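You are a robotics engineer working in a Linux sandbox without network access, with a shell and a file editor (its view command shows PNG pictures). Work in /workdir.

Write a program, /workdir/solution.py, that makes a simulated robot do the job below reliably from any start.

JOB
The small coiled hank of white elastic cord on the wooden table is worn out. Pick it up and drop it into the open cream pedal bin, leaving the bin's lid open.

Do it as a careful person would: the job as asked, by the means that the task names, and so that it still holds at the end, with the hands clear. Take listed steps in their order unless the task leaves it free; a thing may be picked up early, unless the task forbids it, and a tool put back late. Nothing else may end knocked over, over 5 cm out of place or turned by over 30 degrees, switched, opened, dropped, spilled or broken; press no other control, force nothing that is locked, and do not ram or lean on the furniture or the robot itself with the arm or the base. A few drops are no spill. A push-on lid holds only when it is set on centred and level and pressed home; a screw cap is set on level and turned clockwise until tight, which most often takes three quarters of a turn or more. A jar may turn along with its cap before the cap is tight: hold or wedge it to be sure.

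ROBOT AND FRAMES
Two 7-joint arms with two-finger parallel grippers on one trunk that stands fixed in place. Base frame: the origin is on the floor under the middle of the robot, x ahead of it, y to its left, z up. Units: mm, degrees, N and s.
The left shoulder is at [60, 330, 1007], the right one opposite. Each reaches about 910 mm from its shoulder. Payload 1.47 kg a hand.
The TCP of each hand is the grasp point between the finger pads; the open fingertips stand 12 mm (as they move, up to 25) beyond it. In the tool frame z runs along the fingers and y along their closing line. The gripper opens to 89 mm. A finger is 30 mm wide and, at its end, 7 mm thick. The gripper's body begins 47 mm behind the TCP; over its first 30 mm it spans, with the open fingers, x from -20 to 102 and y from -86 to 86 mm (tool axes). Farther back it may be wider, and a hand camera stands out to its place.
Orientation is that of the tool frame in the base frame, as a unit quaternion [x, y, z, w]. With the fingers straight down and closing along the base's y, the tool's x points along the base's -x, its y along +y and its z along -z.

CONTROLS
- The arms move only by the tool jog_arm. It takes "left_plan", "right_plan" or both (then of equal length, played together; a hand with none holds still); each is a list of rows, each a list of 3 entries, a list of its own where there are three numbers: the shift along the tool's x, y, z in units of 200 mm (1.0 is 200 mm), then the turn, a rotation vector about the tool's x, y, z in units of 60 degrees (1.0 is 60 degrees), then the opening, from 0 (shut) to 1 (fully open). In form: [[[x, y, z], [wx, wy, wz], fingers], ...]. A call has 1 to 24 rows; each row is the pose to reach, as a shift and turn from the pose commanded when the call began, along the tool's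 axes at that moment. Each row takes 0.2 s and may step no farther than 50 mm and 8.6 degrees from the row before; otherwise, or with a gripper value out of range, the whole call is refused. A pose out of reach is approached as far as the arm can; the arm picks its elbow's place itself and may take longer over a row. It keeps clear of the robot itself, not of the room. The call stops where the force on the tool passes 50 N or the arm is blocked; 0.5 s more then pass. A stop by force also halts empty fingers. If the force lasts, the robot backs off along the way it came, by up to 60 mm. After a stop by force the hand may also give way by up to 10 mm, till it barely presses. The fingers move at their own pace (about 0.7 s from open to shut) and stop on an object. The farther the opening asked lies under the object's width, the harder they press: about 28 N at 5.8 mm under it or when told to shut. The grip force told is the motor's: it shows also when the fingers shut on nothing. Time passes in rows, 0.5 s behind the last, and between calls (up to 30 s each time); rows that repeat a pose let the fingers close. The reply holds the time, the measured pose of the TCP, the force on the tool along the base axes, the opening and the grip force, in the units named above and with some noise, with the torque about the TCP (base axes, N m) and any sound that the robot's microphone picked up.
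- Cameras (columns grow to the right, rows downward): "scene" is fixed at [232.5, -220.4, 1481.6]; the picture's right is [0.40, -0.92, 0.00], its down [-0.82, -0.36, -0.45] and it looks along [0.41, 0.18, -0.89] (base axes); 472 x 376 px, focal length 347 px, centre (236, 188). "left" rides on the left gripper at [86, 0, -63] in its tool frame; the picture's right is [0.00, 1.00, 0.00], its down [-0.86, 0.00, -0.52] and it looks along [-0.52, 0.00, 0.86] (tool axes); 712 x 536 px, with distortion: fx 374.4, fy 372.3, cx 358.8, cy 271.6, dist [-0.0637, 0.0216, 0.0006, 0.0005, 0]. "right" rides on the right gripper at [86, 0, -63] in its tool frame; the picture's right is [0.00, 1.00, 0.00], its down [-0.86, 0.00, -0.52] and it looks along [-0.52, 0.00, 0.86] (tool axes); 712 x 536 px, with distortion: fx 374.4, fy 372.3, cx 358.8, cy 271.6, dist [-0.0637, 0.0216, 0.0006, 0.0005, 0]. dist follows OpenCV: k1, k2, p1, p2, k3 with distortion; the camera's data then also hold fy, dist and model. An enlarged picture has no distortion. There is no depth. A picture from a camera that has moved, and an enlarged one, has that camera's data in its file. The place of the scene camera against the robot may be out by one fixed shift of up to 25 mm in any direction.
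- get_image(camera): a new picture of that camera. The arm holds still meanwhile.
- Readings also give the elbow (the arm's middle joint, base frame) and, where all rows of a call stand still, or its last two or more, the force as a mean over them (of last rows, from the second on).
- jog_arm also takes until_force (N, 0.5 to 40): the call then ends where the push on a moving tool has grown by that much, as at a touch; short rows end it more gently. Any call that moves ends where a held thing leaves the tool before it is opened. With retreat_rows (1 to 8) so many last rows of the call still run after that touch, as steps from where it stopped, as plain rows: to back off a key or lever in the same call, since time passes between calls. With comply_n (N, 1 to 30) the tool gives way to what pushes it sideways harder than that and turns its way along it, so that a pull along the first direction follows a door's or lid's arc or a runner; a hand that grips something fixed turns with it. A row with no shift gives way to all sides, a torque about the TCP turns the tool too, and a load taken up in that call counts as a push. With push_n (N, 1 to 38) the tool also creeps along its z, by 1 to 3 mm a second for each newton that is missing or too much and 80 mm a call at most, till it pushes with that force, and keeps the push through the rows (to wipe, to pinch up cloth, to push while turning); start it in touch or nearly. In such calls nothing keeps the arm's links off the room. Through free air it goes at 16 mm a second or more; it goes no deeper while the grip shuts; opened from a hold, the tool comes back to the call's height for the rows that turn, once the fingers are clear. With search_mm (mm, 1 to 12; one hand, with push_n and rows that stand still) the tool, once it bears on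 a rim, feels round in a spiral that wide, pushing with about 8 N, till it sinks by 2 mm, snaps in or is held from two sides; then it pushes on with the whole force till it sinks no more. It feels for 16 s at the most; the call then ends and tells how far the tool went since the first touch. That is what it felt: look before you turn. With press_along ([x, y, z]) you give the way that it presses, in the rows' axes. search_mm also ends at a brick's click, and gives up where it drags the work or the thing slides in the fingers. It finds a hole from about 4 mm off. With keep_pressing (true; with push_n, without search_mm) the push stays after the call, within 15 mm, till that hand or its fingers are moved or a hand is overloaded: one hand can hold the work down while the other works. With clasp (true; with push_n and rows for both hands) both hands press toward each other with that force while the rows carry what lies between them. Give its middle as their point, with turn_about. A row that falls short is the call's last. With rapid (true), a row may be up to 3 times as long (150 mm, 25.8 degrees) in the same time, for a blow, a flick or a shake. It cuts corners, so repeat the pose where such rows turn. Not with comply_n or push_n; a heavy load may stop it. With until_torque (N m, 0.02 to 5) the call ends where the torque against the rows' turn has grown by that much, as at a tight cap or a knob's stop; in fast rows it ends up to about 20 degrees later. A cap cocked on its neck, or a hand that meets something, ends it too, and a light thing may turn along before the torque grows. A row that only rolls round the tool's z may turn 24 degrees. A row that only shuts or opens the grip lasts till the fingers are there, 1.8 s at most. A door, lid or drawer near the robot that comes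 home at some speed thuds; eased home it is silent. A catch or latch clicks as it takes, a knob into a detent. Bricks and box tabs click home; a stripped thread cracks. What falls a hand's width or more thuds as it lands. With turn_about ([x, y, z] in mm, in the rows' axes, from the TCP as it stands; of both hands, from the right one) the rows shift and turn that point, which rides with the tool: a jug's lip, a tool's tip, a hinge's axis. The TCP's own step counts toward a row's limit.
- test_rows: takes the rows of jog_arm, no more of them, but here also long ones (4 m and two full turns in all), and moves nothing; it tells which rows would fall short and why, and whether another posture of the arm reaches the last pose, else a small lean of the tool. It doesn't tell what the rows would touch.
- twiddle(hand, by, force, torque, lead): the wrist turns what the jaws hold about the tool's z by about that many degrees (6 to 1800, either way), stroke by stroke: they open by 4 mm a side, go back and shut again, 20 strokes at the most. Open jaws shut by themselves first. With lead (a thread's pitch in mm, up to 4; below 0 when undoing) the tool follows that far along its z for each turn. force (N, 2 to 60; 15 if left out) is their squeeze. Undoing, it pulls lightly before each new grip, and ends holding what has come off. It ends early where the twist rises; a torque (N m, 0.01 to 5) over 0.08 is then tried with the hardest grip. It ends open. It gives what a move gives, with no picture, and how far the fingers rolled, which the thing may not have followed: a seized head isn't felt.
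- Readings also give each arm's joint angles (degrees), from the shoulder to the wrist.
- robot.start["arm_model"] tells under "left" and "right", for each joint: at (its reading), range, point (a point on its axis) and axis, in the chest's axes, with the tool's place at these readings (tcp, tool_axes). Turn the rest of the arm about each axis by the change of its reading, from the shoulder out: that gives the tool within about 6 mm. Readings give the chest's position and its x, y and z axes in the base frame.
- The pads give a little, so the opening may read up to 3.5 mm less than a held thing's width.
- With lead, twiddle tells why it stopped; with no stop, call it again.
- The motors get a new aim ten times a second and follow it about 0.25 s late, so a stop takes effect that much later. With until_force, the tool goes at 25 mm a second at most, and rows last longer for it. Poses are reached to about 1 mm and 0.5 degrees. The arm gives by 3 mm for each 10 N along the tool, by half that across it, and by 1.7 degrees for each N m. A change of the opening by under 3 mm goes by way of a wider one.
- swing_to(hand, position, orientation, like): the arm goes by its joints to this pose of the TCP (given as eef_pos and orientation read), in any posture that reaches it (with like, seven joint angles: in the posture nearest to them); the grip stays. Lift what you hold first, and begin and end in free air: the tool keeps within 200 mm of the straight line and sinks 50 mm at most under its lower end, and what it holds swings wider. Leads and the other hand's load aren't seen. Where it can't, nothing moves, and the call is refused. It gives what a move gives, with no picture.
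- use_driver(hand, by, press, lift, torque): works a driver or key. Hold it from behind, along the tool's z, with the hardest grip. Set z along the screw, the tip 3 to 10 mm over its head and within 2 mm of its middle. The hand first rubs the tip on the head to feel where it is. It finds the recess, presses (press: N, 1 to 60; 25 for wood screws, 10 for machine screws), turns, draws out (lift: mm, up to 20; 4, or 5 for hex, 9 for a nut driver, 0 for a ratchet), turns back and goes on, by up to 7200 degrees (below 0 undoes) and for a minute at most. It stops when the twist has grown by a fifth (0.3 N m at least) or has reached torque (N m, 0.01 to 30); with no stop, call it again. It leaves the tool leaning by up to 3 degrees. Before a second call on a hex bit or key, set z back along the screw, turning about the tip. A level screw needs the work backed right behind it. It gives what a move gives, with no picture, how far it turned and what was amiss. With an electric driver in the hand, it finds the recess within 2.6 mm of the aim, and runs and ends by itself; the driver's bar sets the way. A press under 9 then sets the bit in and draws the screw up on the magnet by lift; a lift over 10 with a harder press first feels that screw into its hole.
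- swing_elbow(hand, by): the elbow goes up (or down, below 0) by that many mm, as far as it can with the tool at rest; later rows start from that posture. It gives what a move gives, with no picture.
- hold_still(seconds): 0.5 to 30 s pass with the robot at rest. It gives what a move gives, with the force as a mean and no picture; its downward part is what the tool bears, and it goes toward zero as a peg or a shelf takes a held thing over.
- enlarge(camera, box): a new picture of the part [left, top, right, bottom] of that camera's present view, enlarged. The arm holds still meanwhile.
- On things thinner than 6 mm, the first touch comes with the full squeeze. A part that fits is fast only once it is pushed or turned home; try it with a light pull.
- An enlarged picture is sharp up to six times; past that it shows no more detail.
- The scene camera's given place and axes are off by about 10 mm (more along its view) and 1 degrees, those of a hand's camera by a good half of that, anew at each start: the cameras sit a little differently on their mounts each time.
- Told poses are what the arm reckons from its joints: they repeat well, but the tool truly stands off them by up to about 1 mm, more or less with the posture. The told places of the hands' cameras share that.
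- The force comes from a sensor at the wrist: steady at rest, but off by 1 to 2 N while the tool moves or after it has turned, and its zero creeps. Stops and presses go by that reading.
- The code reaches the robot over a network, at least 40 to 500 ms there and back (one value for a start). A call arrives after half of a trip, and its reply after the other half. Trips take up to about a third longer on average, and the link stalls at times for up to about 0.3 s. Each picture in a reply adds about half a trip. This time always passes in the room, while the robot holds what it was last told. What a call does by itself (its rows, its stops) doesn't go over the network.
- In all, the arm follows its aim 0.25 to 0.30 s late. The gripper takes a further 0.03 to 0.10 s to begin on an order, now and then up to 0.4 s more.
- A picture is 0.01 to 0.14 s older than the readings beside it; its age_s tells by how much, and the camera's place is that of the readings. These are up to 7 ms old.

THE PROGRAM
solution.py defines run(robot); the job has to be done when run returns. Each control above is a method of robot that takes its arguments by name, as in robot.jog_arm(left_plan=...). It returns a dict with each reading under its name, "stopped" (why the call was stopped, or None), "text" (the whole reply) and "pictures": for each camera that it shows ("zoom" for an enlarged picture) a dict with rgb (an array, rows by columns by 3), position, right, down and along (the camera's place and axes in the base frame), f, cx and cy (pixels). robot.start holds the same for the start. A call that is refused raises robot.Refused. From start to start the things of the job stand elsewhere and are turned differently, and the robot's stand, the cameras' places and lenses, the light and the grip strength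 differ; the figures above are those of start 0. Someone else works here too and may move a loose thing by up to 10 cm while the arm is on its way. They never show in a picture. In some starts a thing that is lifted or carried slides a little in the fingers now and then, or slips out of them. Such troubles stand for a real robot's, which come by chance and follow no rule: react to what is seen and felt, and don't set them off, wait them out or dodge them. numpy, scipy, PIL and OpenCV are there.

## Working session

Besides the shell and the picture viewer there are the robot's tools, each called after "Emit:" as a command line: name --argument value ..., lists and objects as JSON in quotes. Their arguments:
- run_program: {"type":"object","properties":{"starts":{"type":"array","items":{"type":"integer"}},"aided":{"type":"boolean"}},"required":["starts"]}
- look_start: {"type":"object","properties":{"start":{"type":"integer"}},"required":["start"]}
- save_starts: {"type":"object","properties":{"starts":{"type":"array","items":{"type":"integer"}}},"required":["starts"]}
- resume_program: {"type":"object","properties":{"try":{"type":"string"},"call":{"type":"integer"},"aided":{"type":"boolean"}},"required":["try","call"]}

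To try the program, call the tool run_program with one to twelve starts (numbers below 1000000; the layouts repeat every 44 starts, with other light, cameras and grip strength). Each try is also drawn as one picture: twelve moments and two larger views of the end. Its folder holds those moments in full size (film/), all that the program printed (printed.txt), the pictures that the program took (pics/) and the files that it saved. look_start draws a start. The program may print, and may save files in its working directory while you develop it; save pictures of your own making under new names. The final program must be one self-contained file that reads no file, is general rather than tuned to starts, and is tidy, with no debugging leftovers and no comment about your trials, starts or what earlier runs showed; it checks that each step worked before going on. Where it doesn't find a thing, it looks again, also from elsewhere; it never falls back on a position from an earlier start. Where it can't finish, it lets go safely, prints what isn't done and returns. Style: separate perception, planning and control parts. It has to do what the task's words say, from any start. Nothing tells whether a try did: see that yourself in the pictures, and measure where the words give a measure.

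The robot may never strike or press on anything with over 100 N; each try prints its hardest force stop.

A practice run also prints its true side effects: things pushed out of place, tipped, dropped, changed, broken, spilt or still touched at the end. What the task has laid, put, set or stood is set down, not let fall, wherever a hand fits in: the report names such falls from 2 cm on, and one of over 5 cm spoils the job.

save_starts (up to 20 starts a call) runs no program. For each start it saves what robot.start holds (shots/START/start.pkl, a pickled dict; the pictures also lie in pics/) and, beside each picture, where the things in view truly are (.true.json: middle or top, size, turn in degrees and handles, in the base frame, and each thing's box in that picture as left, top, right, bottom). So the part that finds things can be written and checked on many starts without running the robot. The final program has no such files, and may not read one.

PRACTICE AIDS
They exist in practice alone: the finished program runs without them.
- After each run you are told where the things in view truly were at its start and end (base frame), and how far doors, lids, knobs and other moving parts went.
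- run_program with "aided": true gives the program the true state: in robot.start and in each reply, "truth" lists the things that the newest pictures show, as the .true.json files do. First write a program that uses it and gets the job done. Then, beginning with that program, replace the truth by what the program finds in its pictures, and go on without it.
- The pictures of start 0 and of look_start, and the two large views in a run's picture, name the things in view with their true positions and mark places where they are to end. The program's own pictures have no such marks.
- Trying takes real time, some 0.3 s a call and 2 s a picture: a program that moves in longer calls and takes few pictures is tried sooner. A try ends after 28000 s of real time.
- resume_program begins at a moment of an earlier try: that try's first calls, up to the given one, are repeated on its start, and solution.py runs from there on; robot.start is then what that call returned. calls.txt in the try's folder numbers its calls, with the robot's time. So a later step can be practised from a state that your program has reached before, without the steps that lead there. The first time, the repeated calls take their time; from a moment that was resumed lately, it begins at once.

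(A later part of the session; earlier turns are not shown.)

```bash
cd /workdir; ls; cat build.sh; wc -l src/*.py; cat src/p_plan.py
```

```text
build.sh
dev
kin.py
mont.py
pics
runs
shots
solution.py
src
start0
summ.py
view
#!/bin/sh
cd /workdir
cat src/*.py > solution.py
[ "$1" = dbg ] && cat dev/dbg.py >> solution.py
[ -n "$2" ] && cat "$2" >> solution.py
python -m py_compile solution.py && rm -rf __pycache__ && wc -l solution.py
  118 src/0_head.py
   80 src/a_view.py
   25 src/b_stereo.py
   94 src/c_hank.py
   76 src/d_bin.py
  110 src/e_terrain.py
  309 src/p_plan.py
  164 src/r_arm.py
  244 src/s_job.py
 1220 total
# ------------------------------------------------------------------------------------------------ planning

WRIST_BEHIND_TIP = 272.0
WRIST_OFFSET = 76.0  # of the wrist joint from the tool's axis
WRIST_REACH = (230.0, 647.0)  # from the shoulder
MOST_TWIST = 125.0  # of the heading against the arm's own direction

# Spheres round the hand, with a margin: middle from the fingertips along the tool's axes, and radius.
FINGER_SPHERE = ((0, 0, -25), 35)
HAND_SPHERES = [((0, 30, -75), 40), ((0, -30, -75), 40), ((86, 0, -91), 55), ((50, 0, -125), 55),
                ((0, 0, -135), 65), ((0, 0, -205), 85), ((0, 0, -WRIST_BEHIND_TIP), 85)]
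# Round wrist and forearm: middle from the wrist joint toward the shoulder and outward, and radius.
WRIST_SPHERES = [(0, 0, 90), (0, 55, 80), (80, 55, 75), (80, 0, 85), (160, 25, 90), (240, 0, 90)]

HEADINGS, TILTS = np.meshgrid(np.arange(-204, 205, 6.0), np.arange(0, 56, 5.0), indexing="ij")
TURN_COSTS = 0.004 * np.hypot(*(np.indices((3, 3)) - 1))
# How poorly the hank sits between the pads, by the angle of their closing line from the tail's normal.
SEAT_COSTS = np.array([(-90, 3.4), (-75, 4.2), (-60, 4.2), (-44, 2.6), (-28, 1.0), (-12, 0.15), (0, 0.0), (12, 0.3),
                       (30, 1.3), (45, 2.6), (58, 2.1), (76, 2.1), (90, 3.4)])
# How far behind the hank's outermost points the lowest corner of the pads is set, by their tilt.
CORNER_LEADS = np.array([(0, 12.0), (5, 7.0), (15, 3.5), (30, 1.5), (55, -1.0)])
NEVER = 1e6
STRIDE = 44.0
GROUND_CLEARANCE = 1.5  # of the fingertips before they feel for the ground
CARRY_HEIGHT = 45.0  # and while they carry
LOWEST_RELEASE = BIN_HEIGHT + 35
ABOVE_LID = LID_LEVEL + BIN_RADIUS + 40
RELAY_COST = 0.3  # small, for only a good hold should leave the table
LOOK_HEIGHT = 1075.0  # of the fingertips, above all that stands in the room

WORK_MIDDLE, WORK_RADIUS = np.array([650.0, 0.0, 0.0]), 800.0
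SEARCH_PLACES = [np.array([x, y, 0.0]) for y in (150, -250, 550) for x in (750, 450)]


@dataclass
class Plan:
    """Poses from above the hank to where it is let go: over the bin or, for a relay, above a spot on the table."""
    hand: str
    poses: list
    cost: float
    next_hand: str = None  # the hand that takes over after a relay
    crossing: tuple = None  # which of the poses is the last halt over the table, and which the first over the bin


def unit(vectors):
    return vectors / np.linalg.norm(vectors, axis=-1, keepdims=True)


def wrist_joint(hand, pose):
    """Its place, and the direction along its axis in which the forearm bulges."""
    along = pose.axes[..., 2]
    behind = pose.tip - WRIST_BEHIND_TIP * along
    axis = unit(np.cross(along, SHOULDERS[hand] - behind))
    return behind + WRIST_OFFSET * np.cross(axis, along), SIDES[hand] * axis


def stretch(hand, pose):
    return np.linalg.norm(wrist_joint(hand, pose)[0] - SHOULDERS[hand], axis=-1)


def in_reach(hand, pose, spare=0.0):
    length, twist = stretch(hand, pose), np.abs(pose.heading - bearing(SHOULDERS[hand], pose.tip))
    return (length > WRIST_REACH[0]) & (length < WRIST_REACH[1] - spare) & (twist < MOST_TWIST)


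def in_the_clear(hand, pose, terrain, touching=False):
    """Whether hand and forearm stay off the room; `touching` leaves the fingers out."""
    axes, (wrist, outward) = pose.axes, wrist_joint(hand, pose)
    inward = unit(SHOULDERS[hand] - wrist)
    spheres = [(pose.tip + axes @ middle, radius) for middle, radius in HAND_SPHERES + [FINGER_SPHERE] * (not touching)]
    spheres += [(wrist + back * inward + aside * outward, radius) for back, aside, radius in WRIST_SPHERES]
    return np.all([terrain.clears(centres, radius) for centres, radius in spheres], axis=0)


def strides(*corners):
    """Points along straight legs between the corners, at most one stride apart."""
    points = [corners[0]]
    for a, b in zip(corners, corners[1:]):
        points += list(np.linspace(a, b, int(np.ceil(np.linalg.norm(b - a) / STRIDE - 1e-6)) + 1)[1:])
    return points


def paced(poses, stride):
    """The poses after the first, filled in so that no step is longer than the stride or turns too far."""
    steps = []
    for a, b in zip(poses, poses[1:]):
        length, turn = np.linalg.norm(b.frame.origin - a.frame.origin), np.hypot(b.heading - a.heading, b.tilt - a.tilt)
        for share in np.linspace(0, 1, int(max(length / stride, turn / 7.9)) + 2)[1:]:
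            steps.append(Pose(a.tip + share * (b.tip - a.tip), a.heading + share * (b.heading - a.heading),
                              a.tilt + share * (b.tilt - a.tilt)))
    return steps


def cost_off(heading, tilt):
    """A cost for every orientation that grows with its difference from the given one."""
    return np.hypot(HEADINGS - heading, TILTS - tilt)


class Course:
    """The cheapest way to turn the tool while its tip passes through given points, in reach and in the clear.

    `end_costs[i]` is the cost of ending at point i in each orientation, `wait_costs[i]` that of turning there.
    """

    def __init__(self, hand, tips, terrain, end_costs, wait_costs):
        self.tips, self.end_costs, self.wait_costs = tips, end_costs, wait_costs
        self.costs = [np.full(HEADINGS.shape, NEVER)] * (len(tips) + 1)
        for i in reversed(range(len(tips))):
            poses = Pose(tips[i], HEADINGS, TILTS)
            barred = NEVER * ~(in_reach(hand, poses) & in_the_clear(hand, poses, terrain))
            cost, last = np.maximum(np.minimum(end_costs[i], self._after_turn(self.costs[i + 1])), barred), None
            while not np.array_equal(cost, last):
                cost, last = np.maximum(np.minimum(cost, self._after_turn(cost) + wait_costs[i]), barred), cost
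            self.costs[i] = cost

    @staticmethod
    def _after_turn(cost):
        return ndimage.grey_erosion(cost, structure=-TURN_COSTS, mode="constant", cval=NEVER)

    def best(self, start_costs):
        """The poses and the cost of the cheapest course, or (None, NEVER)."""
        totals = start_costs + self.costs[0]
        if totals.min() >= NEVER:
            return None, NEVER
        i, (row, column), poses = 0, np.unravel_index(totals.argmin(), totals.shape), []
        while True:
            poses.append(Pose(self.tips[i], HEADINGS[row, column], TILTS[row, column]))
            if np.broadcast_to(self.end_costs[i], totals.shape)[row, column] <= self.costs[i][row, column]:
                return poses, float(totals.min())
            options = np.array([np.pad(cost, 1, constant_values=NEVER)[row:row + 3, column:column + 3] + TURN_COSTS
                                for cost in (self.costs[i] + self.wait_costs[i], self.costs[i + 1])])
            advance, down, right = np.unravel_index(options.argmin(), options.shape)
            i, row, column = i + advance, row + down - 1, column + right - 1


def plan_travel(hand, start, goal, terrain):
    """Poses that take the hand from one pose to another, going up and down at the lower end as steeply as it can."""
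    low, high = sorted((start.tip, goal.tip), key=lambda tip: tip[2])
    for share in (0.7, 0.35, 0.0):
        tips = strides(start.tip, low + share * (high[2] - low[2]) * UP, goal.tip)
        end_costs = [NEVER] * (len(tips) - 1) + [cost_off(goal.heading, goal.tilt)]
        course = Course(hand, tips, terrain, end_costs, [0.02] * len(tips))
        poses, cost = course.best(cost_off(start.heading, start.tilt))
        if cost < 25:
            return poses[1:-1] + [goal]
    return None


def way_back(poses, here):
    """The poses that were passed on the way here, last first."""
    marks = np.array([pose.frame.carry((100, 0, 0)) for pose in [here, *poses]])  # off the axis, so that turns count
    nearest = np.linalg.norm(marks[1:] - marks[0], axis=1).argmin()
    return poses[nearest::-1]


def nearest_hand(place):
    return min(SHOULDERS, key=lambda hand: span(SHOULDERS[hand], place))


def parking_pose(hand):
    return Pose(np.array([330.0, 600.0 * SIDES[hand], LOOK_HEIGHT]), 45.0 * SIDES[hand], 0.0)


def overhead_pose(hand, target):
    """A pose from which the hand camera looks straight down, as nearly above the target as the arm reaches."""
    heading = bearing(SHOULDERS[hand], target)
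    distances = np.arange(max(span(SHOULDERS[hand], target) - 50, 340), 250, -10)
    tips = (at_height(SHOULDERS[hand] + distance * level(heading), LOOK_HEIGHT) for distance in distances)
    return next(pose for pose in (Pose(tip, heading, 30.0) for tip in tips) if in_reach(hand, pose, spare=44))


def stereo_poses(hand, target):
    pose = overhead_pose(hand, target)
    return [replace(pose, tip=pose.tip + aside * level(pose.heading + 90)) for aside in (30, -30)]


def plan_rise(hand, start, terrain):
    """Poses up to the look height: round what is known to stand there, else straight up and within reach."""
    way = terrain and plan_travel(hand, start, overhead_pose(hand, start.tip), terrain)
    shoulder = SHOULDERS[hand]
    top = shoulder + min(span(shoulder, start.tip), 480) * level(bearing(shoulder, start.tip))
    return way or [replace(start, tip=at_height(top, LOOK_HEIGHT))]


def grasp_pose(hank, heading, tilt):
    """The pose just clear of the ground in which the lowest parts of the pads face the hank's outermost points."""
    ahead, across = level(heading), level(heading + 90)
    outline = hank.outline - hank.centre
    along, depth = ahead @ outline.T, across @ outline.T
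    middle = (depth.max(-1) + depth.min(-1)) / 2
    weights = [np.exp(side * depth / 0.7) for side in (1, -1)]
    contact = sum((weight * along).sum(-1) / weight.sum(-1) for weight in weights) / 2
    corner = contact - np.interp(tilt, *CORNER_LEADS.T)
    pose = Pose(at_height(hank.centre, hank.ground + GROUND_CLEARANCE), heading, tilt)
    offset = middle[..., None] * across + corner[..., None] * ahead + FINGER_WIDTH / 2 * pose.axes[..., 0]
    return replace(pose, tip=pose.tip + offset)


def footing_cost(poses, hank, terrain):
    """How badly the ends of the open fingers would stand on something beside the hank, or off the table."""
    ends = np.array([poses.tip + poses.axes @ (x, y, 0) for x in np.linspace(-18, 18, 7) for y in (-38, -26, 26, 38)])
    steps = np.interp(hank.relief(ends), (4.5, 8, 100), (0, 13, 105))  # low relief is noise; steps get a margin
    overlap = (steps - (ends[..., 2] - hank.ground).clip(min=0)).max(0)
    return 0.4 * overlap.clip(0, 15) + 0.3 * (terrain.top[terrain.index(ends)] < hank.ground - 20).mean(0)


def grasp_costs(hand, hank, terrain, missed=()):
    """For each orientation: how poorly the pads would hold the hank, NEVER where the hand can't get there."""
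    poses = grasp_pose(hank, HEADINGS, TILTS)
    off_tail = wrap(hank.side * (HEADINGS + 90 - hank.yaw) - TAIL_NORMAL, 180)
    costs = np.interp(off_tail, *SEAT_COSTS.T) + footing_cost(poses, hank, terrain)
    costs += 0.7 * (TILTS / 30) ** 2 + np.abs(HEADINGS - bearing(SHOULDERS[hand], hank.centre)) / 500
    for miss in missed:
        costs += (np.abs(wrap(HEADINGS - miss.heading, 180)) < 9) + 0.3 * (np.abs(TILTS - miss.tilt) < 8)
    costs += np.interp(stretch(hand, poses) - WRIST_REACH[1], (-10, 0), (0, 0.5))
    return np.where(in_reach(hand, poses) & in_the_clear(hand, poses, terrain, touching=True), costs, NEVER)


def plan_nudge(hand, hank, terrain):
    """The poses behind and beyond the hank between which the fingers push it toward open table, or None."""
    directions = np.arange(0, 360, 15.0)
    room = terrain.depth_in(terrain.bare)[terrain.index(hank.centre + 60 * level(directions))]
    direction, middle = directions[room.argmax()], grasp_pose(hank, HEADINGS, TILTS)
    ends = [replace(middle, tip=middle.tip + by * level(direction)) for by in (-28, 22)]
    possible = np.all([in_reach(hand, end) & in_the_clear(hand, end, terrain, touching=True) for end in ends], axis=0)
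    if room.max() < 25 or not possible.any():
        return None
    costs = TILTS + np.abs(wrap(HEADINGS + 90 - direction, 180)) / 3
    best = np.unravel_index(np.where(possible, costs, NEVER).argmin(), costs.shape)
    return [Pose(end.tip[best], HEADINGS[best], TILTS[best]) for end in ends]


def safest_turning_point(start, goal, terrain, last_leg_cost):
    """The point well on the table to carry the hank through so that a slip on the way does the least harm."""
    risk = terrain.slip_risk()
    options = np.vstack([terrain.cells[terrain.depth_in(terrain.table) >= terrain.BRINK], start])
    shares = np.linspace(0, 1, 30)[:, None, None]
    totals = sum(risk[terrain.index(end + shares * (options - end))].mean(0) * span(options, end)
                 for end in (start, goal))
    totals += 2 * STRIDE * risk[terrain.index(options)] + last_leg_cost * span(options, goal)
    return at_height(options[totals.argmin()], start[2])


def routes_to_bin(start, terrain):
    """Ways to the bin: last halt, end of the level run, arrival above the mouth, and a cost. Low arrivals are best."""
    centre = terrain.bin.centre
    halts = [(safest_turning_point(start, centre, terrain, 0.6), 0.0)] * bool(terrain.table[terrain.index(start)])
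    for halt, halt_cost in halts + [(start, 0.5)]:
        for drop in [centre, *(centre + 45 * level(np.arange(0, 360, 60.0)))]:
            above = at_height(drop, start[2])
            knee = halt + (above - halt) * min(3 * STRIDE / span(above, halt), 0.55)
            for share in (0.0, 0.5, 1.0):
                arrival = at_height(drop, ABOVE_LID + share * (start[2] - ABOVE_LID))
                yield halt, knee, arrival, halt_cost + span(drop, centre) / 150 + 0.4 * share


def plan_drop(hand, start, start_costs, terrain):
    """The best way from `start` to a low release over the bin's mouth."""
    risk, best = terrain.slip_risk(), None
    for halt, knee, arrival, route_cost in sorted(routes_to_bin(start, terrain), key=lambda route: route[-1]):
        if best and best.cost < route_cost + start_costs.min():
            break
        tips = strides(start, halt, knee, arrival, at_height(arrival, LOWEST_RELEASE))
        fall_costs = np.interp([tip[2] for tip in tips], (LOWEST_RELEASE, 500, 600, 800), (0, 0.6, 2.5, 8))
        end_costs = [cost + TILTS / 400 if span(tip, arrival) < 1 else NEVER for tip, cost in zip(tips, fall_costs)]
        wait_costs = [0.01 + 0.2 * risk[terrain.index(tip)] + 0.03 * (not terrain.table[terrain.index(tip)])
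                      for tip in tips]
        poses, cost = Course(hand, tips, terrain, end_costs, wait_costs).best(start_costs)
        if poses and not (best and best.cost < cost + route_cost):
            at_halt, at_bin = (np.flatnonzero([span(pose.tip, end) < 1 for pose in poses]) for end in (halt, arrival))
            best = Plan(hand, poses, cost + route_cost, crossing=(at_halt[-1], at_bin[0]))
    return best


def plan_relay(hank, start, grasps, terrain):
    """The best way to lay the hank on bare table, where a hand that gets low at the bin can take it well."""
    hand = min(grasps, key=lambda name: grasps[name].min())
    room, margin = terrain.depth_in(terrain.bare), terrain.depth_in(terrain.table)
    spots, cramped = terrain.cells[room > 50], ((90 - room).clip(0) + 3 * (terrain.BRINK - margin).clip(0))[room > 50]
    if grasps[hand].min() >= NEVER or not len(spots):
        return None
    first = np.unravel_index(grasps[hand].argmin(), HEADINGS.shape)
    start_costs = np.where(grasps[hand] == grasps[hand][first], 0, NEVER)
    plans = []
    for taker, shoulder in SHOULDERS.items():
        spot = spots[(span(spots, shoulder).clip(min=600) + 0.3 * span(spots, terrain.bin.centre) + cramped).argmin()]
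        facing = bearing(shoulder, spot)
        moved = Hank(at_height(spot, hank.centre[2]), facing + 90 - hank.side * TAIL_NORMAL, hank.side)
        above = at_height(spot, start[2])
        onward = plan_drop(taker, above, grasp_costs(taker, moved, terrain), terrain)
        askew = np.abs(wrap(hank.yaw + HEADINGS - HEADINGS[first] - moved.yaw, 180))
        tips = strides(start, safest_turning_point(start, above, terrain, 0.01), above)
        end_costs = [NEVER] * (len(tips) - 1) + [askew / 60 + np.abs(TILTS - TILTS[first]) / 10]
        poses, cost = Course(hand, tips, terrain, end_costs, [0.01] * len(tips)).best(start_costs)
        if onward and poses:
            plans.append(Plan(hand, poses, RELAY_COST + cost + onward.cost, taker))
    return min(plans, key=lambda plan: plan.cost, default=None)


def plan_job(hank, terrain, ready_hand, missed, may_relay):
    """The best plan for the hank as it lies, or None; the hand that is already there is preferred."""
    start = at_height(hank.centre, hank.ground + CARRY_HEIGHT)
    grasps = {hand: grasp_costs(hand, hank, terrain, missed) + 0.15 * (hand != ready_hand) for hand in SHOULDERS}
    plans = [plan_drop(hand, start, costs, terrain) for hand, costs in grasps.items() if costs.min() < NEVER]
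    if may_relay and all(plan is None or plan.cost > RELAY_COST for plan in plans):
        plans.append(plan_relay(hank, start, grasps, terrain))
    return min((plan for plan in plans if plan), key=lambda plan: plan.cost, default=None)
```

```bash
cd /workdir; cat src/0_head.py src/r_arm.py src/s_job.py
```

```text
"""Pick up the hank of elastic cord and drop it into the open pedal bin.

Perception finds the hank, the bin and the relief of the room in the pictures. Planning chooses the
hand, the grasp and the way to the bin. Control moves the arms and checks every step.
Lengths are in mm and angles in degrees, in the robot's base frame unless said otherwise.
"""
from dataclasses import dataclass, replace

import cv2
import numpy as np
from scipy import ndimage
from scipy.spatial import cKDTree
from scipy.spatial.transform import Rotation

# The hank lying flat, about its middle: a loop and a cut tail, tied by a pink band.
HANK_OUTLINE = np.array([
    (-14.6, -6.1), (-2.5, -11.9), (-2.9, -6.7), (-2.2, 0.5), (2.5, -2.9), (7.9, -4.6), (10.6, -3.7), (14.6, 4.6),
    (13.0, 8.0), (8.9, 10.6), (4.0, 11.9), (-0.8, 10.9), (-2.8, 7.7), (-5.3, 6.2), (-5.3, 3.5), (-9.8, 1.1)])
HANK_BAND = np.array([-2.5, 3.8])
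HANK_THICKNESS = 7.0
TAIL_NORMAL = 62.0  # closing along this direction lays one pad flat on the cut tail

BIN_RADIUS = 125.0
BIN_HEIGHT = 345.0
BIN_BOTTOM = 25.0
LID_OFFSET = 148.0  # from the bin's axis to the middle of the upright lid
LID_LEVEL = 474.0
USUAL_TABLE_HEIGHT = 750.0  # only aims the first look

SHOULDERS = {"left": np.array([60.0, 330.0, 1007.0]), "right": np.array([60.0, -330.0, 1007.0])}
SIDES = {"left": 1, "right": -1}
FULL_GAP = 88.9
OPEN_GAP = 55.0
FINGER_WIDTH = 30.0
TIP_OPEN = 22.3  # fingertips beyond the TCP at OPEN_GAP
TIP_SHUT = 25.4  # and when shut on the hank
UP = np.array([0.0, 0.0, 1.0])


# ------------------------------------------------------------------------------------------------ geometry

def wrap(angle, period=360.0):
    return (angle + period / 2) % period - period / 2


def level(angle):
    """Horizontal unit vectors at these angles from the x axis."""
    angle = np.radians(angle)
    return np.stack([np.cos(angle), np.sin(angle), np.zeros_like(angle)], -1)


def bearing(origin, target):
    offset = np.asarray(target) - origin
    return np.degrees(np.arctan2(offset[..., 1], offset[..., 0]))


def span(a, b):
    """Horizontal distance."""
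    return np.linalg.norm(np.asarray(a)[..., :2] - np.asarray(b)[..., :2], axis=-1)


def at_height(point, z):
    return np.array([point[0], point[1], z], float)


def tip_beyond(gap):
    """How far the fingertips stand beyond the TCP at this gap."""
    return np.interp(gap, (25, OPEN_GAP), (TIP_SHUT, TIP_OPEN))


def level_grid(centre, half, step):
    """A square of points on the level of `centre`, with x along the columns and y along the rows."""
    offsets = np.arange(-round(half / step), round(half / step) + 1) * step
    x, y = np.meshgrid(centre[0] + offsets, centre[1] + offsets)
    return np.stack([x, y, np.full(x.shape, float(centre[2]))], -1)


@dataclass
class Frame:
    """An origin and its axes, as columns; that of a tool has the TCP as its origin."""
    origin: np.ndarray
    axes: np.ndarray

    @property
    def inverse(self):
        return Frame(-self.origin @ self.axes, self.axes.T)

    def carry(self, points):
        return self.origin + np.asarray(points, float) @ self.axes.T

    def then(self, inner):
        return Frame(self.carry(inner.origin), self.axes @ inner.axes)


@dataclass
class Pose:
    """A tool pose with a level closing line, or an array of them.

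    The fingers end at `tip` when shut and lean from straight down by `tilt` toward `heading`, the camera's side.
    """
    tip: np.ndarray
    heading: float
    tilt: float

    @property
    def axes(self):
        ahead, tilt = level(self.heading), np.radians(self.tilt)[..., None]
        x, z = ahead * np.cos(tilt) + UP * np.sin(tilt), ahead * np.sin(tilt) - UP * np.cos(tilt)
        return np.stack([x, np.cross(z, x), z], -1)

    @property
    def frame(self):
        return Frame(self.tip - TIP_SHUT * self.axes[..., 2], self.axes)

    def raised(self, by):
        return replace(self, tip=self.tip + by * UP)


# ------------------------------------------------------------------------------------------------- control

FIRM_GRIP = 6.0  # N
GRIP_STIFFNESS = 3.3  # N for each mm that the asked gap lies under the hank's width
SLACK_GRIP = 1.0
GRAZING_FORCE = 0.6
SETTLING_TIME = 1.2


class Halt(Exception):
    """The job can't go on; the message says why."""


def enlarged(robot, camera, view, points):
    """A view of the part of a camera's present view that shows these points, at most six times enlarged."""
    pixels = view.project(points).reshape(-1, 2)
    half = view.size / 2 * np.clip((np.ptp(pixels, axis=0) / view.size).max(), 1 / 6, 1)
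    middle = np.clip((pixels.min(0) + pixels.max(0)) / 2, half, view.size - half)
    reply = robot.enlarge(camera=camera, box=[int(edge) for edge in (*(middle - half), *(middle + half))])
    return View(reply["pictures"]["zoom"], view.tool, view.gap, view.shift)


class Arm:
    """One arm with its gripper and camera."""

    def __init__(self, robot, hand):
        self.robot, self.hand, self.readings = robot, hand, robot.start
        self.aim, self.asked_gap = self.frame, OPEN_GAP
        camera = View(robot.start["pictures"][hand]).frame
        self.tool_in_camera = camera.inverse.then(self.frame)
        self.camera_shift, self.finger_views = np.zeros(3), []

    def read(self, name):
        return np.array(self.readings[f"{self.hand}_{name}"], float)

    @property
    def frame(self):
        return Frame(self.read("eef_pos"), Rotation.from_quat(self.read("orientation")).as_matrix())

    @property
    def pose(self):
        """The pose that the arm aims at; the last joint tells on which turn its heading lies."""
        _, across, along = self.aim.axes.T
        rough = bearing(SHOULDERS[self.hand], self.aim.origin) + SIDES[self.hand] * self.read("joint angles")[6]
        heading = rough + wrap(np.degrees(np.arctan2(across[0], -across[1])) - rough)
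        tilt = np.degrees(np.arctan2(along @ level(heading), -along[2]))
        return Pose(self.aim.carry((0, 0, TIP_SHUT)), heading, tilt)

    def _arrived(self, readings, aim):
        """Take in the outcome of a move and tell whether it reached its aim."""
        self.readings = readings
        arrived = not readings["stopped"] and np.linalg.norm(self.frame.origin - aim.origin) < 10
        self.aim = aim if arrived else self.frame
        return arrived

    def _jog(self, frames, **options):
        steps = [self.aim.inverse.then(frame) for frame in frames]
        rows = [[(step.origin / 200).tolist(), (Rotation.from_matrix(step.axes).as_rotvec(degrees=True) / 60).tolist(),
                 self.asked_gap / FULL_GAP] for step in steps]
        try:
            return self._arrived(self.robot.jog_arm(**{f"{self.hand}_plan": rows}, **options), frames[-1])
        except self.robot.Refused:
            return False

    def settle(self):
        """Let the arm come to rest; later moves are reckoned from where it really is."""
        self.readings = self.robot.hold_still(seconds=SETTLING_TIME)
        self.aim = self.frame

    def follow(self, poses, stride=47.0, **options):
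        """Move through the poses and tell whether the last one was reached."""
        frames = [pose.frame for pose in paced([self.pose, *poses], stride)]
        return all(self._jog(frames[first:first + 24], **options) for first in range(0, len(frames), 24))

    def dash(self, poses):
        """Move briskly through poses that lie a stride apart, the first of them being the present one."""
        return self._jog([pose.frame for pose in [*poses[3:-1:3], poses[-1], poses[-1]]], rapid=True)

    def swing(self, pose):
        """Go through free air to the pose, in an elbow-up posture."""
        side, frame = SIDES[self.hand], pose.frame
        direction = float(bearing(SHOULDERS[self.hand], frame.origin))
        posture = [-side * direction, 15, 0, 105, 0, 55, float(side * wrap(pose.heading - direction))]
        try:
            readings = self.robot.swing_to(hand=self.hand, position=frame.origin.tolist(), like=posture,
                                           orientation=Rotation.from_matrix(frame.axes).as_quat().tolist())
        except self.robot.Refused:
            return self.follow([pose])
        return self._arrived(readings, frame)

    def rise(self, terrain=None):
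        """Go up to the height where the hand is clear of everything."""
        pose = self.pose
        if pose.tip[2] < LOOK_HEIGHT - 20 and not self.follow(plan_rise(self.hand, pose, terrain)):
            raise Halt(f"the {self.hand} hand can't get clear")

    def park(self, terrain=None):
        """Take the hand out of the other one's way and out of the scene camera's view."""
        parked = parking_pose(self.hand)
        if np.linalg.norm(self.pose.tip - parked.tip) > 20:
            self.rise(terrain)
            if not self.swing(parked):
                raise Halt(f"the {self.hand} hand can't be parked")

    def touch_down(self):
        """Sink gently from about the carrying height; return the height of the ground that is felt, or None."""
        self.follow([self.pose.raised(-CARRY_HEIGHT - 24)], stride=3.0, until_force=3)
        if not self.readings["stopped"]:
            return None
        return self.frame.carry((-FINGER_WIDTH / 2, 0, tip_beyond(self.read("finger_gap"))))[2]

    def set_gap(self, gap):
        self.asked_gap = float(gap)
        self._jog([self.aim] * 3)

    def _graze(self, free):
        """Sink in small steps until the fingertips barely touch; `free` is the upward force that is read in the air."""
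        for step, most in ((-0.4, 16), (0.3, 6)):
            for _ in range(most):
                if (self.read("force")[2] - free > GRAZING_FORCE) == (step < 0):
                    break
                self._jog([self.pose.raised(step).frame] * 3)

    def pinch(self, pose, width):
        """From a pose just off the ground, seat something about this wide between the pads and grip it firmly."""
        self.follow([pose])
        self.settle()
        self.follow([pose])
        self.set_gap(width + 10)
        free, gap = self.read("force")[2], width - 1.5
        self._graze(free)
        for _ in range(16):
            self.set_gap(gap + 4)  # small steps would be lost in the gripper's play
            self.set_gap(gap)
            force = self.read("grip_force")
            if self.read("force")[2] - free > 4 * GRAZING_FORCE:
                self.follow([self.pose.raised(0.4)])
            elif force > FIRM_GRIP:
                return True
            gap += np.clip((force - FIRM_GRIP - 1) / GRIP_STIFFNESS, -1.2, 0)
            if self.read("finger_gap") < np.clip(width - 5, 15.5, 21):
                break
        return False

    def holds(self):
        """Whether something is between the pads; a slack grip is read a second time."""
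        if self.read("grip_force") < SLACK_GRIP:
            self._jog([self.aim] * 2)
        return self.read("grip_force") >= SLACK_GRIP

    def look(self, at_rest=True):
        """A picture from the hand's camera, whose place is corrected by the opened fingers that it shows."""
        if at_rest:
            self.settle()
        view = View(self.robot.get_image(camera=self.hand)["pictures"][self.hand], gap=self.read("finger_gap"))
        view.tool = view.frame.then(self.tool_in_camera)
        if abs(view.gap - OPEN_GAP) < 1:
            self.finger_views = self.finger_views[-2:] + [view]
            shift = mounting_error(self.finger_views)
            self.camera_shift = self.camera_shift if shift is None else shift
        view.shift = self.camera_shift
        return view


class Job:
    """The steps of the job, each one checked, and what has been learnt about the room."""
    MOST_ATTEMPTS = 20
    MOST_RELAYS = 3
    MOST_MISSES = 2  # at one place, before the hank is nudged

    def __init__(self, robot):
        self.robot = robot
        self.arms = {hand: Arm(robot, hand) for hand in SHOULDERS}
        self.clouds, self.terrain, self.bin, self.empty_bin = {}, None, None, None
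        self.table_height = USUAL_TABLE_HEIGHT
        self.hand, self.place = None, None  # the hand whose turn it is, and where the hank is expected
        self.relays, self.misses = 0, []

    def do(self):
        for arm in self.arms.values():
            arm.set_gap(OPEN_GAP)
            arm.rise()
        self.find_bin()
        for _ in range(self.MOST_ATTEMPTS):
            hank, plan = self.choose_plan()
            if hank is None or self.attempt(hank, plan):
                return
        raise Halt("the hank could not be held all the way to the bin")

    def choose_plan(self):
        """The hank and a plan for it, after a fresh look at the whole room if need be; neither if it is in the bin."""
        for afresh in (False, True):
            if afresh:
                self.clouds, self.terrain = {}, None
                self.find_bin()
            hank = self.look_for_hank()
            if hank is None:
                return None, None
            self.terrain = Terrain(self.clouds.values(), self.bin, self.table_height)
            missed = [pose for lie, pose in self.misses if lie.lies_as(hank, 10)]
            for tight_spot in (None, hank.centre):
                self.terrain.tight_spot = tight_spot
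                plan = plan_job(hank, self.terrain, self.hand, missed, self.relays < self.MOST_RELAYS)
                if plan:
                    return hank, plan
        raise Halt("neither hand has a free way to the hank and on to the bin")

    def attempt(self, hank, plan):
        """Carry out the plan as far as it works; tell whether the hank ended in the bin."""
        if plan.hand != self.hand:
            self.survey(plan.hand, hank.centre)
        arm, self.hand = self.arms[plan.hand], plan.hand
        misses_here = sum(span(lie.centre, hank.centre) < 12 for lie, _ in self.misses)
        if misses_here >= self.MOST_MISSES and self.nudge(arm, hank):
            self.misses.clear()
            return False
        if not self.pick_up(arm, hank, plan.poses[0]):
            self.misses.append((hank, plan.poses[0]))
            return False
        if plan.next_hand is None:
            return self.drop(arm, plan)
        self.relay(arm, plan.poses)
        self.hand, self.place, self.relays = plan.next_hand, arm.pose.tip, self.relays + 1
        return False

    def park(self, but=None):
        for hand, arm in self.arms.items():
            if hand != but:
                arm.park(self.terrain)

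    def scene(self):
        return View(self.robot.get_image(camera="scene")["pictures"]["scene"])

    def survey(self, hand, target):
        """Take a stereo pair from above the target; return its last view and its surface points."""
        self.park(but=hand)
        arm, (first_pose, second_pose) = self.arms[hand], stereo_poses(hand, target)
        arm.rise(self.terrain)
        if not arm.swing(first_pose):
            raise Halt(f"the {hand} hand was stopped on its way to look")
        first = arm.look()
        if not arm.follow([second_pose]):
            raise Halt(f"the {hand} hand was stopped while it looked")
        second = arm.look()
        first.shift = second.shift
        points = stereo_points(first, second)
        self.clouds[(hand, *np.round(target[:2] / 100))] = points  # a new look at a place replaces the old one
        return second, points

    def find_bin(self):
        """Check from above what looks like the bin to the scene camera, then search the whole floor ahead."""
        self.park()
        for place in bin_mouths(self.scene(), WORK_MIDDLE, WORK_RADIUS, 0.3)[:3] + SEARCH_PLACES:
            for _ in range(2):
                view, points = self.survey(nearest_hand(place), place)
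                found = (confirm_bin(mouth, points) for mouth in bin_mouths(view, place, 400, 0.5))
                self.bin = next(filter(None, found), None)
                if self.bin is None:
                    break
                if span(self.bin.centre, place) < 100:
                    self.empty_bin = self.look_into_bin()
                    return
                place = self.bin.centre
        raise Halt("the open bin was not found")

    def likely_places(self):
        """Where to look for the hank and with which hand, in turn; ends early if it shows in the bin."""
        if self.place is not None:
            yield self.hand, self.place
            if self.shows_in_bin():
                return
        self.park()
        scene = self.scene()
        for spot, _ in pink_spots(scene, at_height(WORK_MIDDLE, self.table_height), WORK_RADIUS, 6, 0.03):
            hank = find_hank(enlarged(self.robot, "scene", scene, spot), spot, 40)
            if hank:
                yield nearest_hand(hank.centre), hank.centre
        for place in SEARCH_PLACES:
            yield nearest_hand(place), place
        raise Halt("the hank was found neither on the table nor in the bin")

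    def look_for_hank(self):
        """The hank, with a hand standing above it, or None if it already lies in the bin."""
        for hand, place in self.likely_places():
            hank = self.survey_hank(hand, at_height(place, self.table_height))
            if hank and span(hank.centre, place) > 100:
                hank = self.survey_hank(hand, hank.centre)
            if hank:
                if self.terrain is None:
                    self.survey(hand, 0.6 * hank.centre + 0.2 * (SHOULDERS[hand] + self.bin.centre))
                self.hand, self.place = hand, hank.centre
                return hank
        return None

    def survey_hank(self, hand, place):
        """The hank near this place, or None; the first look at it also measures the table's height."""
        view, points = self.survey(hand, place)
        if self.terrain is not None:
            return hank_on_ground(view, levelled(points, self.table_height), place)
        hank = hank_on_ground(view, points, place)
        if hank:
            self.table_height = table_level(points, hank)
        return hank

    def pick_up(self, arm, hank, start):
        """Grasp the hank in the orientation of `start` and lift it; on failure the hand ends open, over the table."""
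        def goal(height=0.0):
            return grasp_pose(hank, start.heading, start.tilt).raised(height)

        def sighted(height, tolerance):
            again = find_hank(arm.look(), at_height(hank.centre, height), 40)
            return again if again and again.lies_as(hank, tolerance) else None

        way, expected_ground = plan_travel(arm.hand, arm.pose, goal(CARRY_HEIGHT), self.terrain), hank.ground
        if not (way and arm.follow(way) and (hank := sighted(hank.centre[2], 25))):
            return False
        above = goal(CARRY_HEIGHT)
        ground = arm.touch_down() if arm.follow([above]) else None
        if ground is not None and (hank := sighted(ground + HANK_THICKNESS / 2, 14)):
            above = goal(CARRY_HEIGHT)
            if arm.pinch(goal(), hank.width(start.heading + 90)):
                self.table_height += ground - expected_ground
                if arm.follow([above]) and arm.holds():
                    return True
        arm.set_gap(OPEN_GAP)
        arm.follow([above])
        return False

    def nudge(self, arm, hank):
        """Push the hank off whatever it leans on, so that it lies flat; tell whether the fingers could get at it."""
        sweep = plan_nudge(arm.hand, hank, self.terrain)
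        way = sweep and plan_travel(arm.hand, arm.pose, sweep[0].raised(CARRY_HEIGHT), self.terrain)
        if not (way and arm.follow(way)):
            return False
        arm.set_gap(4)
        if arm.touch_down() is not None and arm.follow([arm.pose.raised(GROUND_CLEARANCE)]):
            arm.follow([replace(sweep[1], tip=at_height(sweep[1].tip, arm.pose.tip[2]))], stride=4.0, until_force=4)
        arm.follow([arm.pose.raised(CARRY_HEIGHT)])
        arm.set_gap(OPEN_GAP)
        return True

    def set_down(self, arm):
        """Lay what the hand still holds on the table below it and come up again with open fingers."""
        above = arm.pose
        if arm.holds():
            arm.touch_down()
        arm.set_gap(OPEN_GAP)
        arm.follow([above])

    def relay(self, arm, poses):
        if not arm.follow(poses[1:]):
            arm.follow(way_back(poses, arm.pose))
        self.set_down(arm)

    def drop(self, arm, plan):
        """Carry the hank to the bin and let it go low over the mouth; tell whether it shows in there.

        The floor is out of reach, so it is crossed briskly: should the hank slip there, it flies on into the bin.
        """
        poses, (halt, arrival) = plan.poses, plan.crossing
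        legs = (lambda: arm.follow(poses[1:halt + 1]), lambda: arm.dash(poses[halt:arrival + 1]),
                lambda: self.bin_still_there(arm) and arm.follow(poses[arrival + 1:]))
        if all(leg() and arm.holds() for leg in legs):
            arm.set_gap(OPEN_GAP)
            landed = band_shows_in(self.bin, self.bin_bottom(arm))
            arm.follow(way_back(poses[arrival:], arm.pose))
            return landed or self.shows_in_bin()
        if arm.holds():
            arm.follow(way_back(poses, arm.pose))
            self.set_down(arm)
            self.find_bin()
        else:
            arm.set_gap(OPEN_GAP)
        return False

    def bin_still_there(self, arm):
        for look, tolerance in ((lambda: arm.look(at_rest=False), 25), (self.scene, 45)):
            mouths = bin_mouths(look(), self.bin.centre, 150, 0.4)
            if mouths:
                return span(mouths[0], self.bin.centre) < tolerance
        return False

    def bin_bottom(self, arm):
        return enlarged(self.robot, arm.hand, arm.look(), level_grid(self.bin.bottom, BIN_RADIUS, BIN_RADIUS))

    def look_into_bin(self):
        hand = nearest_hand(self.bin.centre)
        self.survey(hand, self.bin.centre)
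        return self.bin_bottom(self.arms[hand])

    def shows_in_bin(self):
        """Whether the hank shows from above, by its band or, if the pedal's bar hides that, by its white cord."""
        view = self.look_into_bin()
        self.empty_bin.shift = view.shift
        return band_shows_in(self.bin, view) or cord_has_come_into(self.bin, self.empty_bin, view)


def run(robot):
    job = Job(robot)
    try:
        job.do()
        print("Done: the hank lies in the bin.")
    except (Halt, robot.Refused) as reason:
        print(f"Not done: putting the hank into the bin, because {reason}.")
    try:
        job.park()
    except (Halt, robot.Refused) as reason:
        print(f"Not done: parking the hands, because {reason}.")
```

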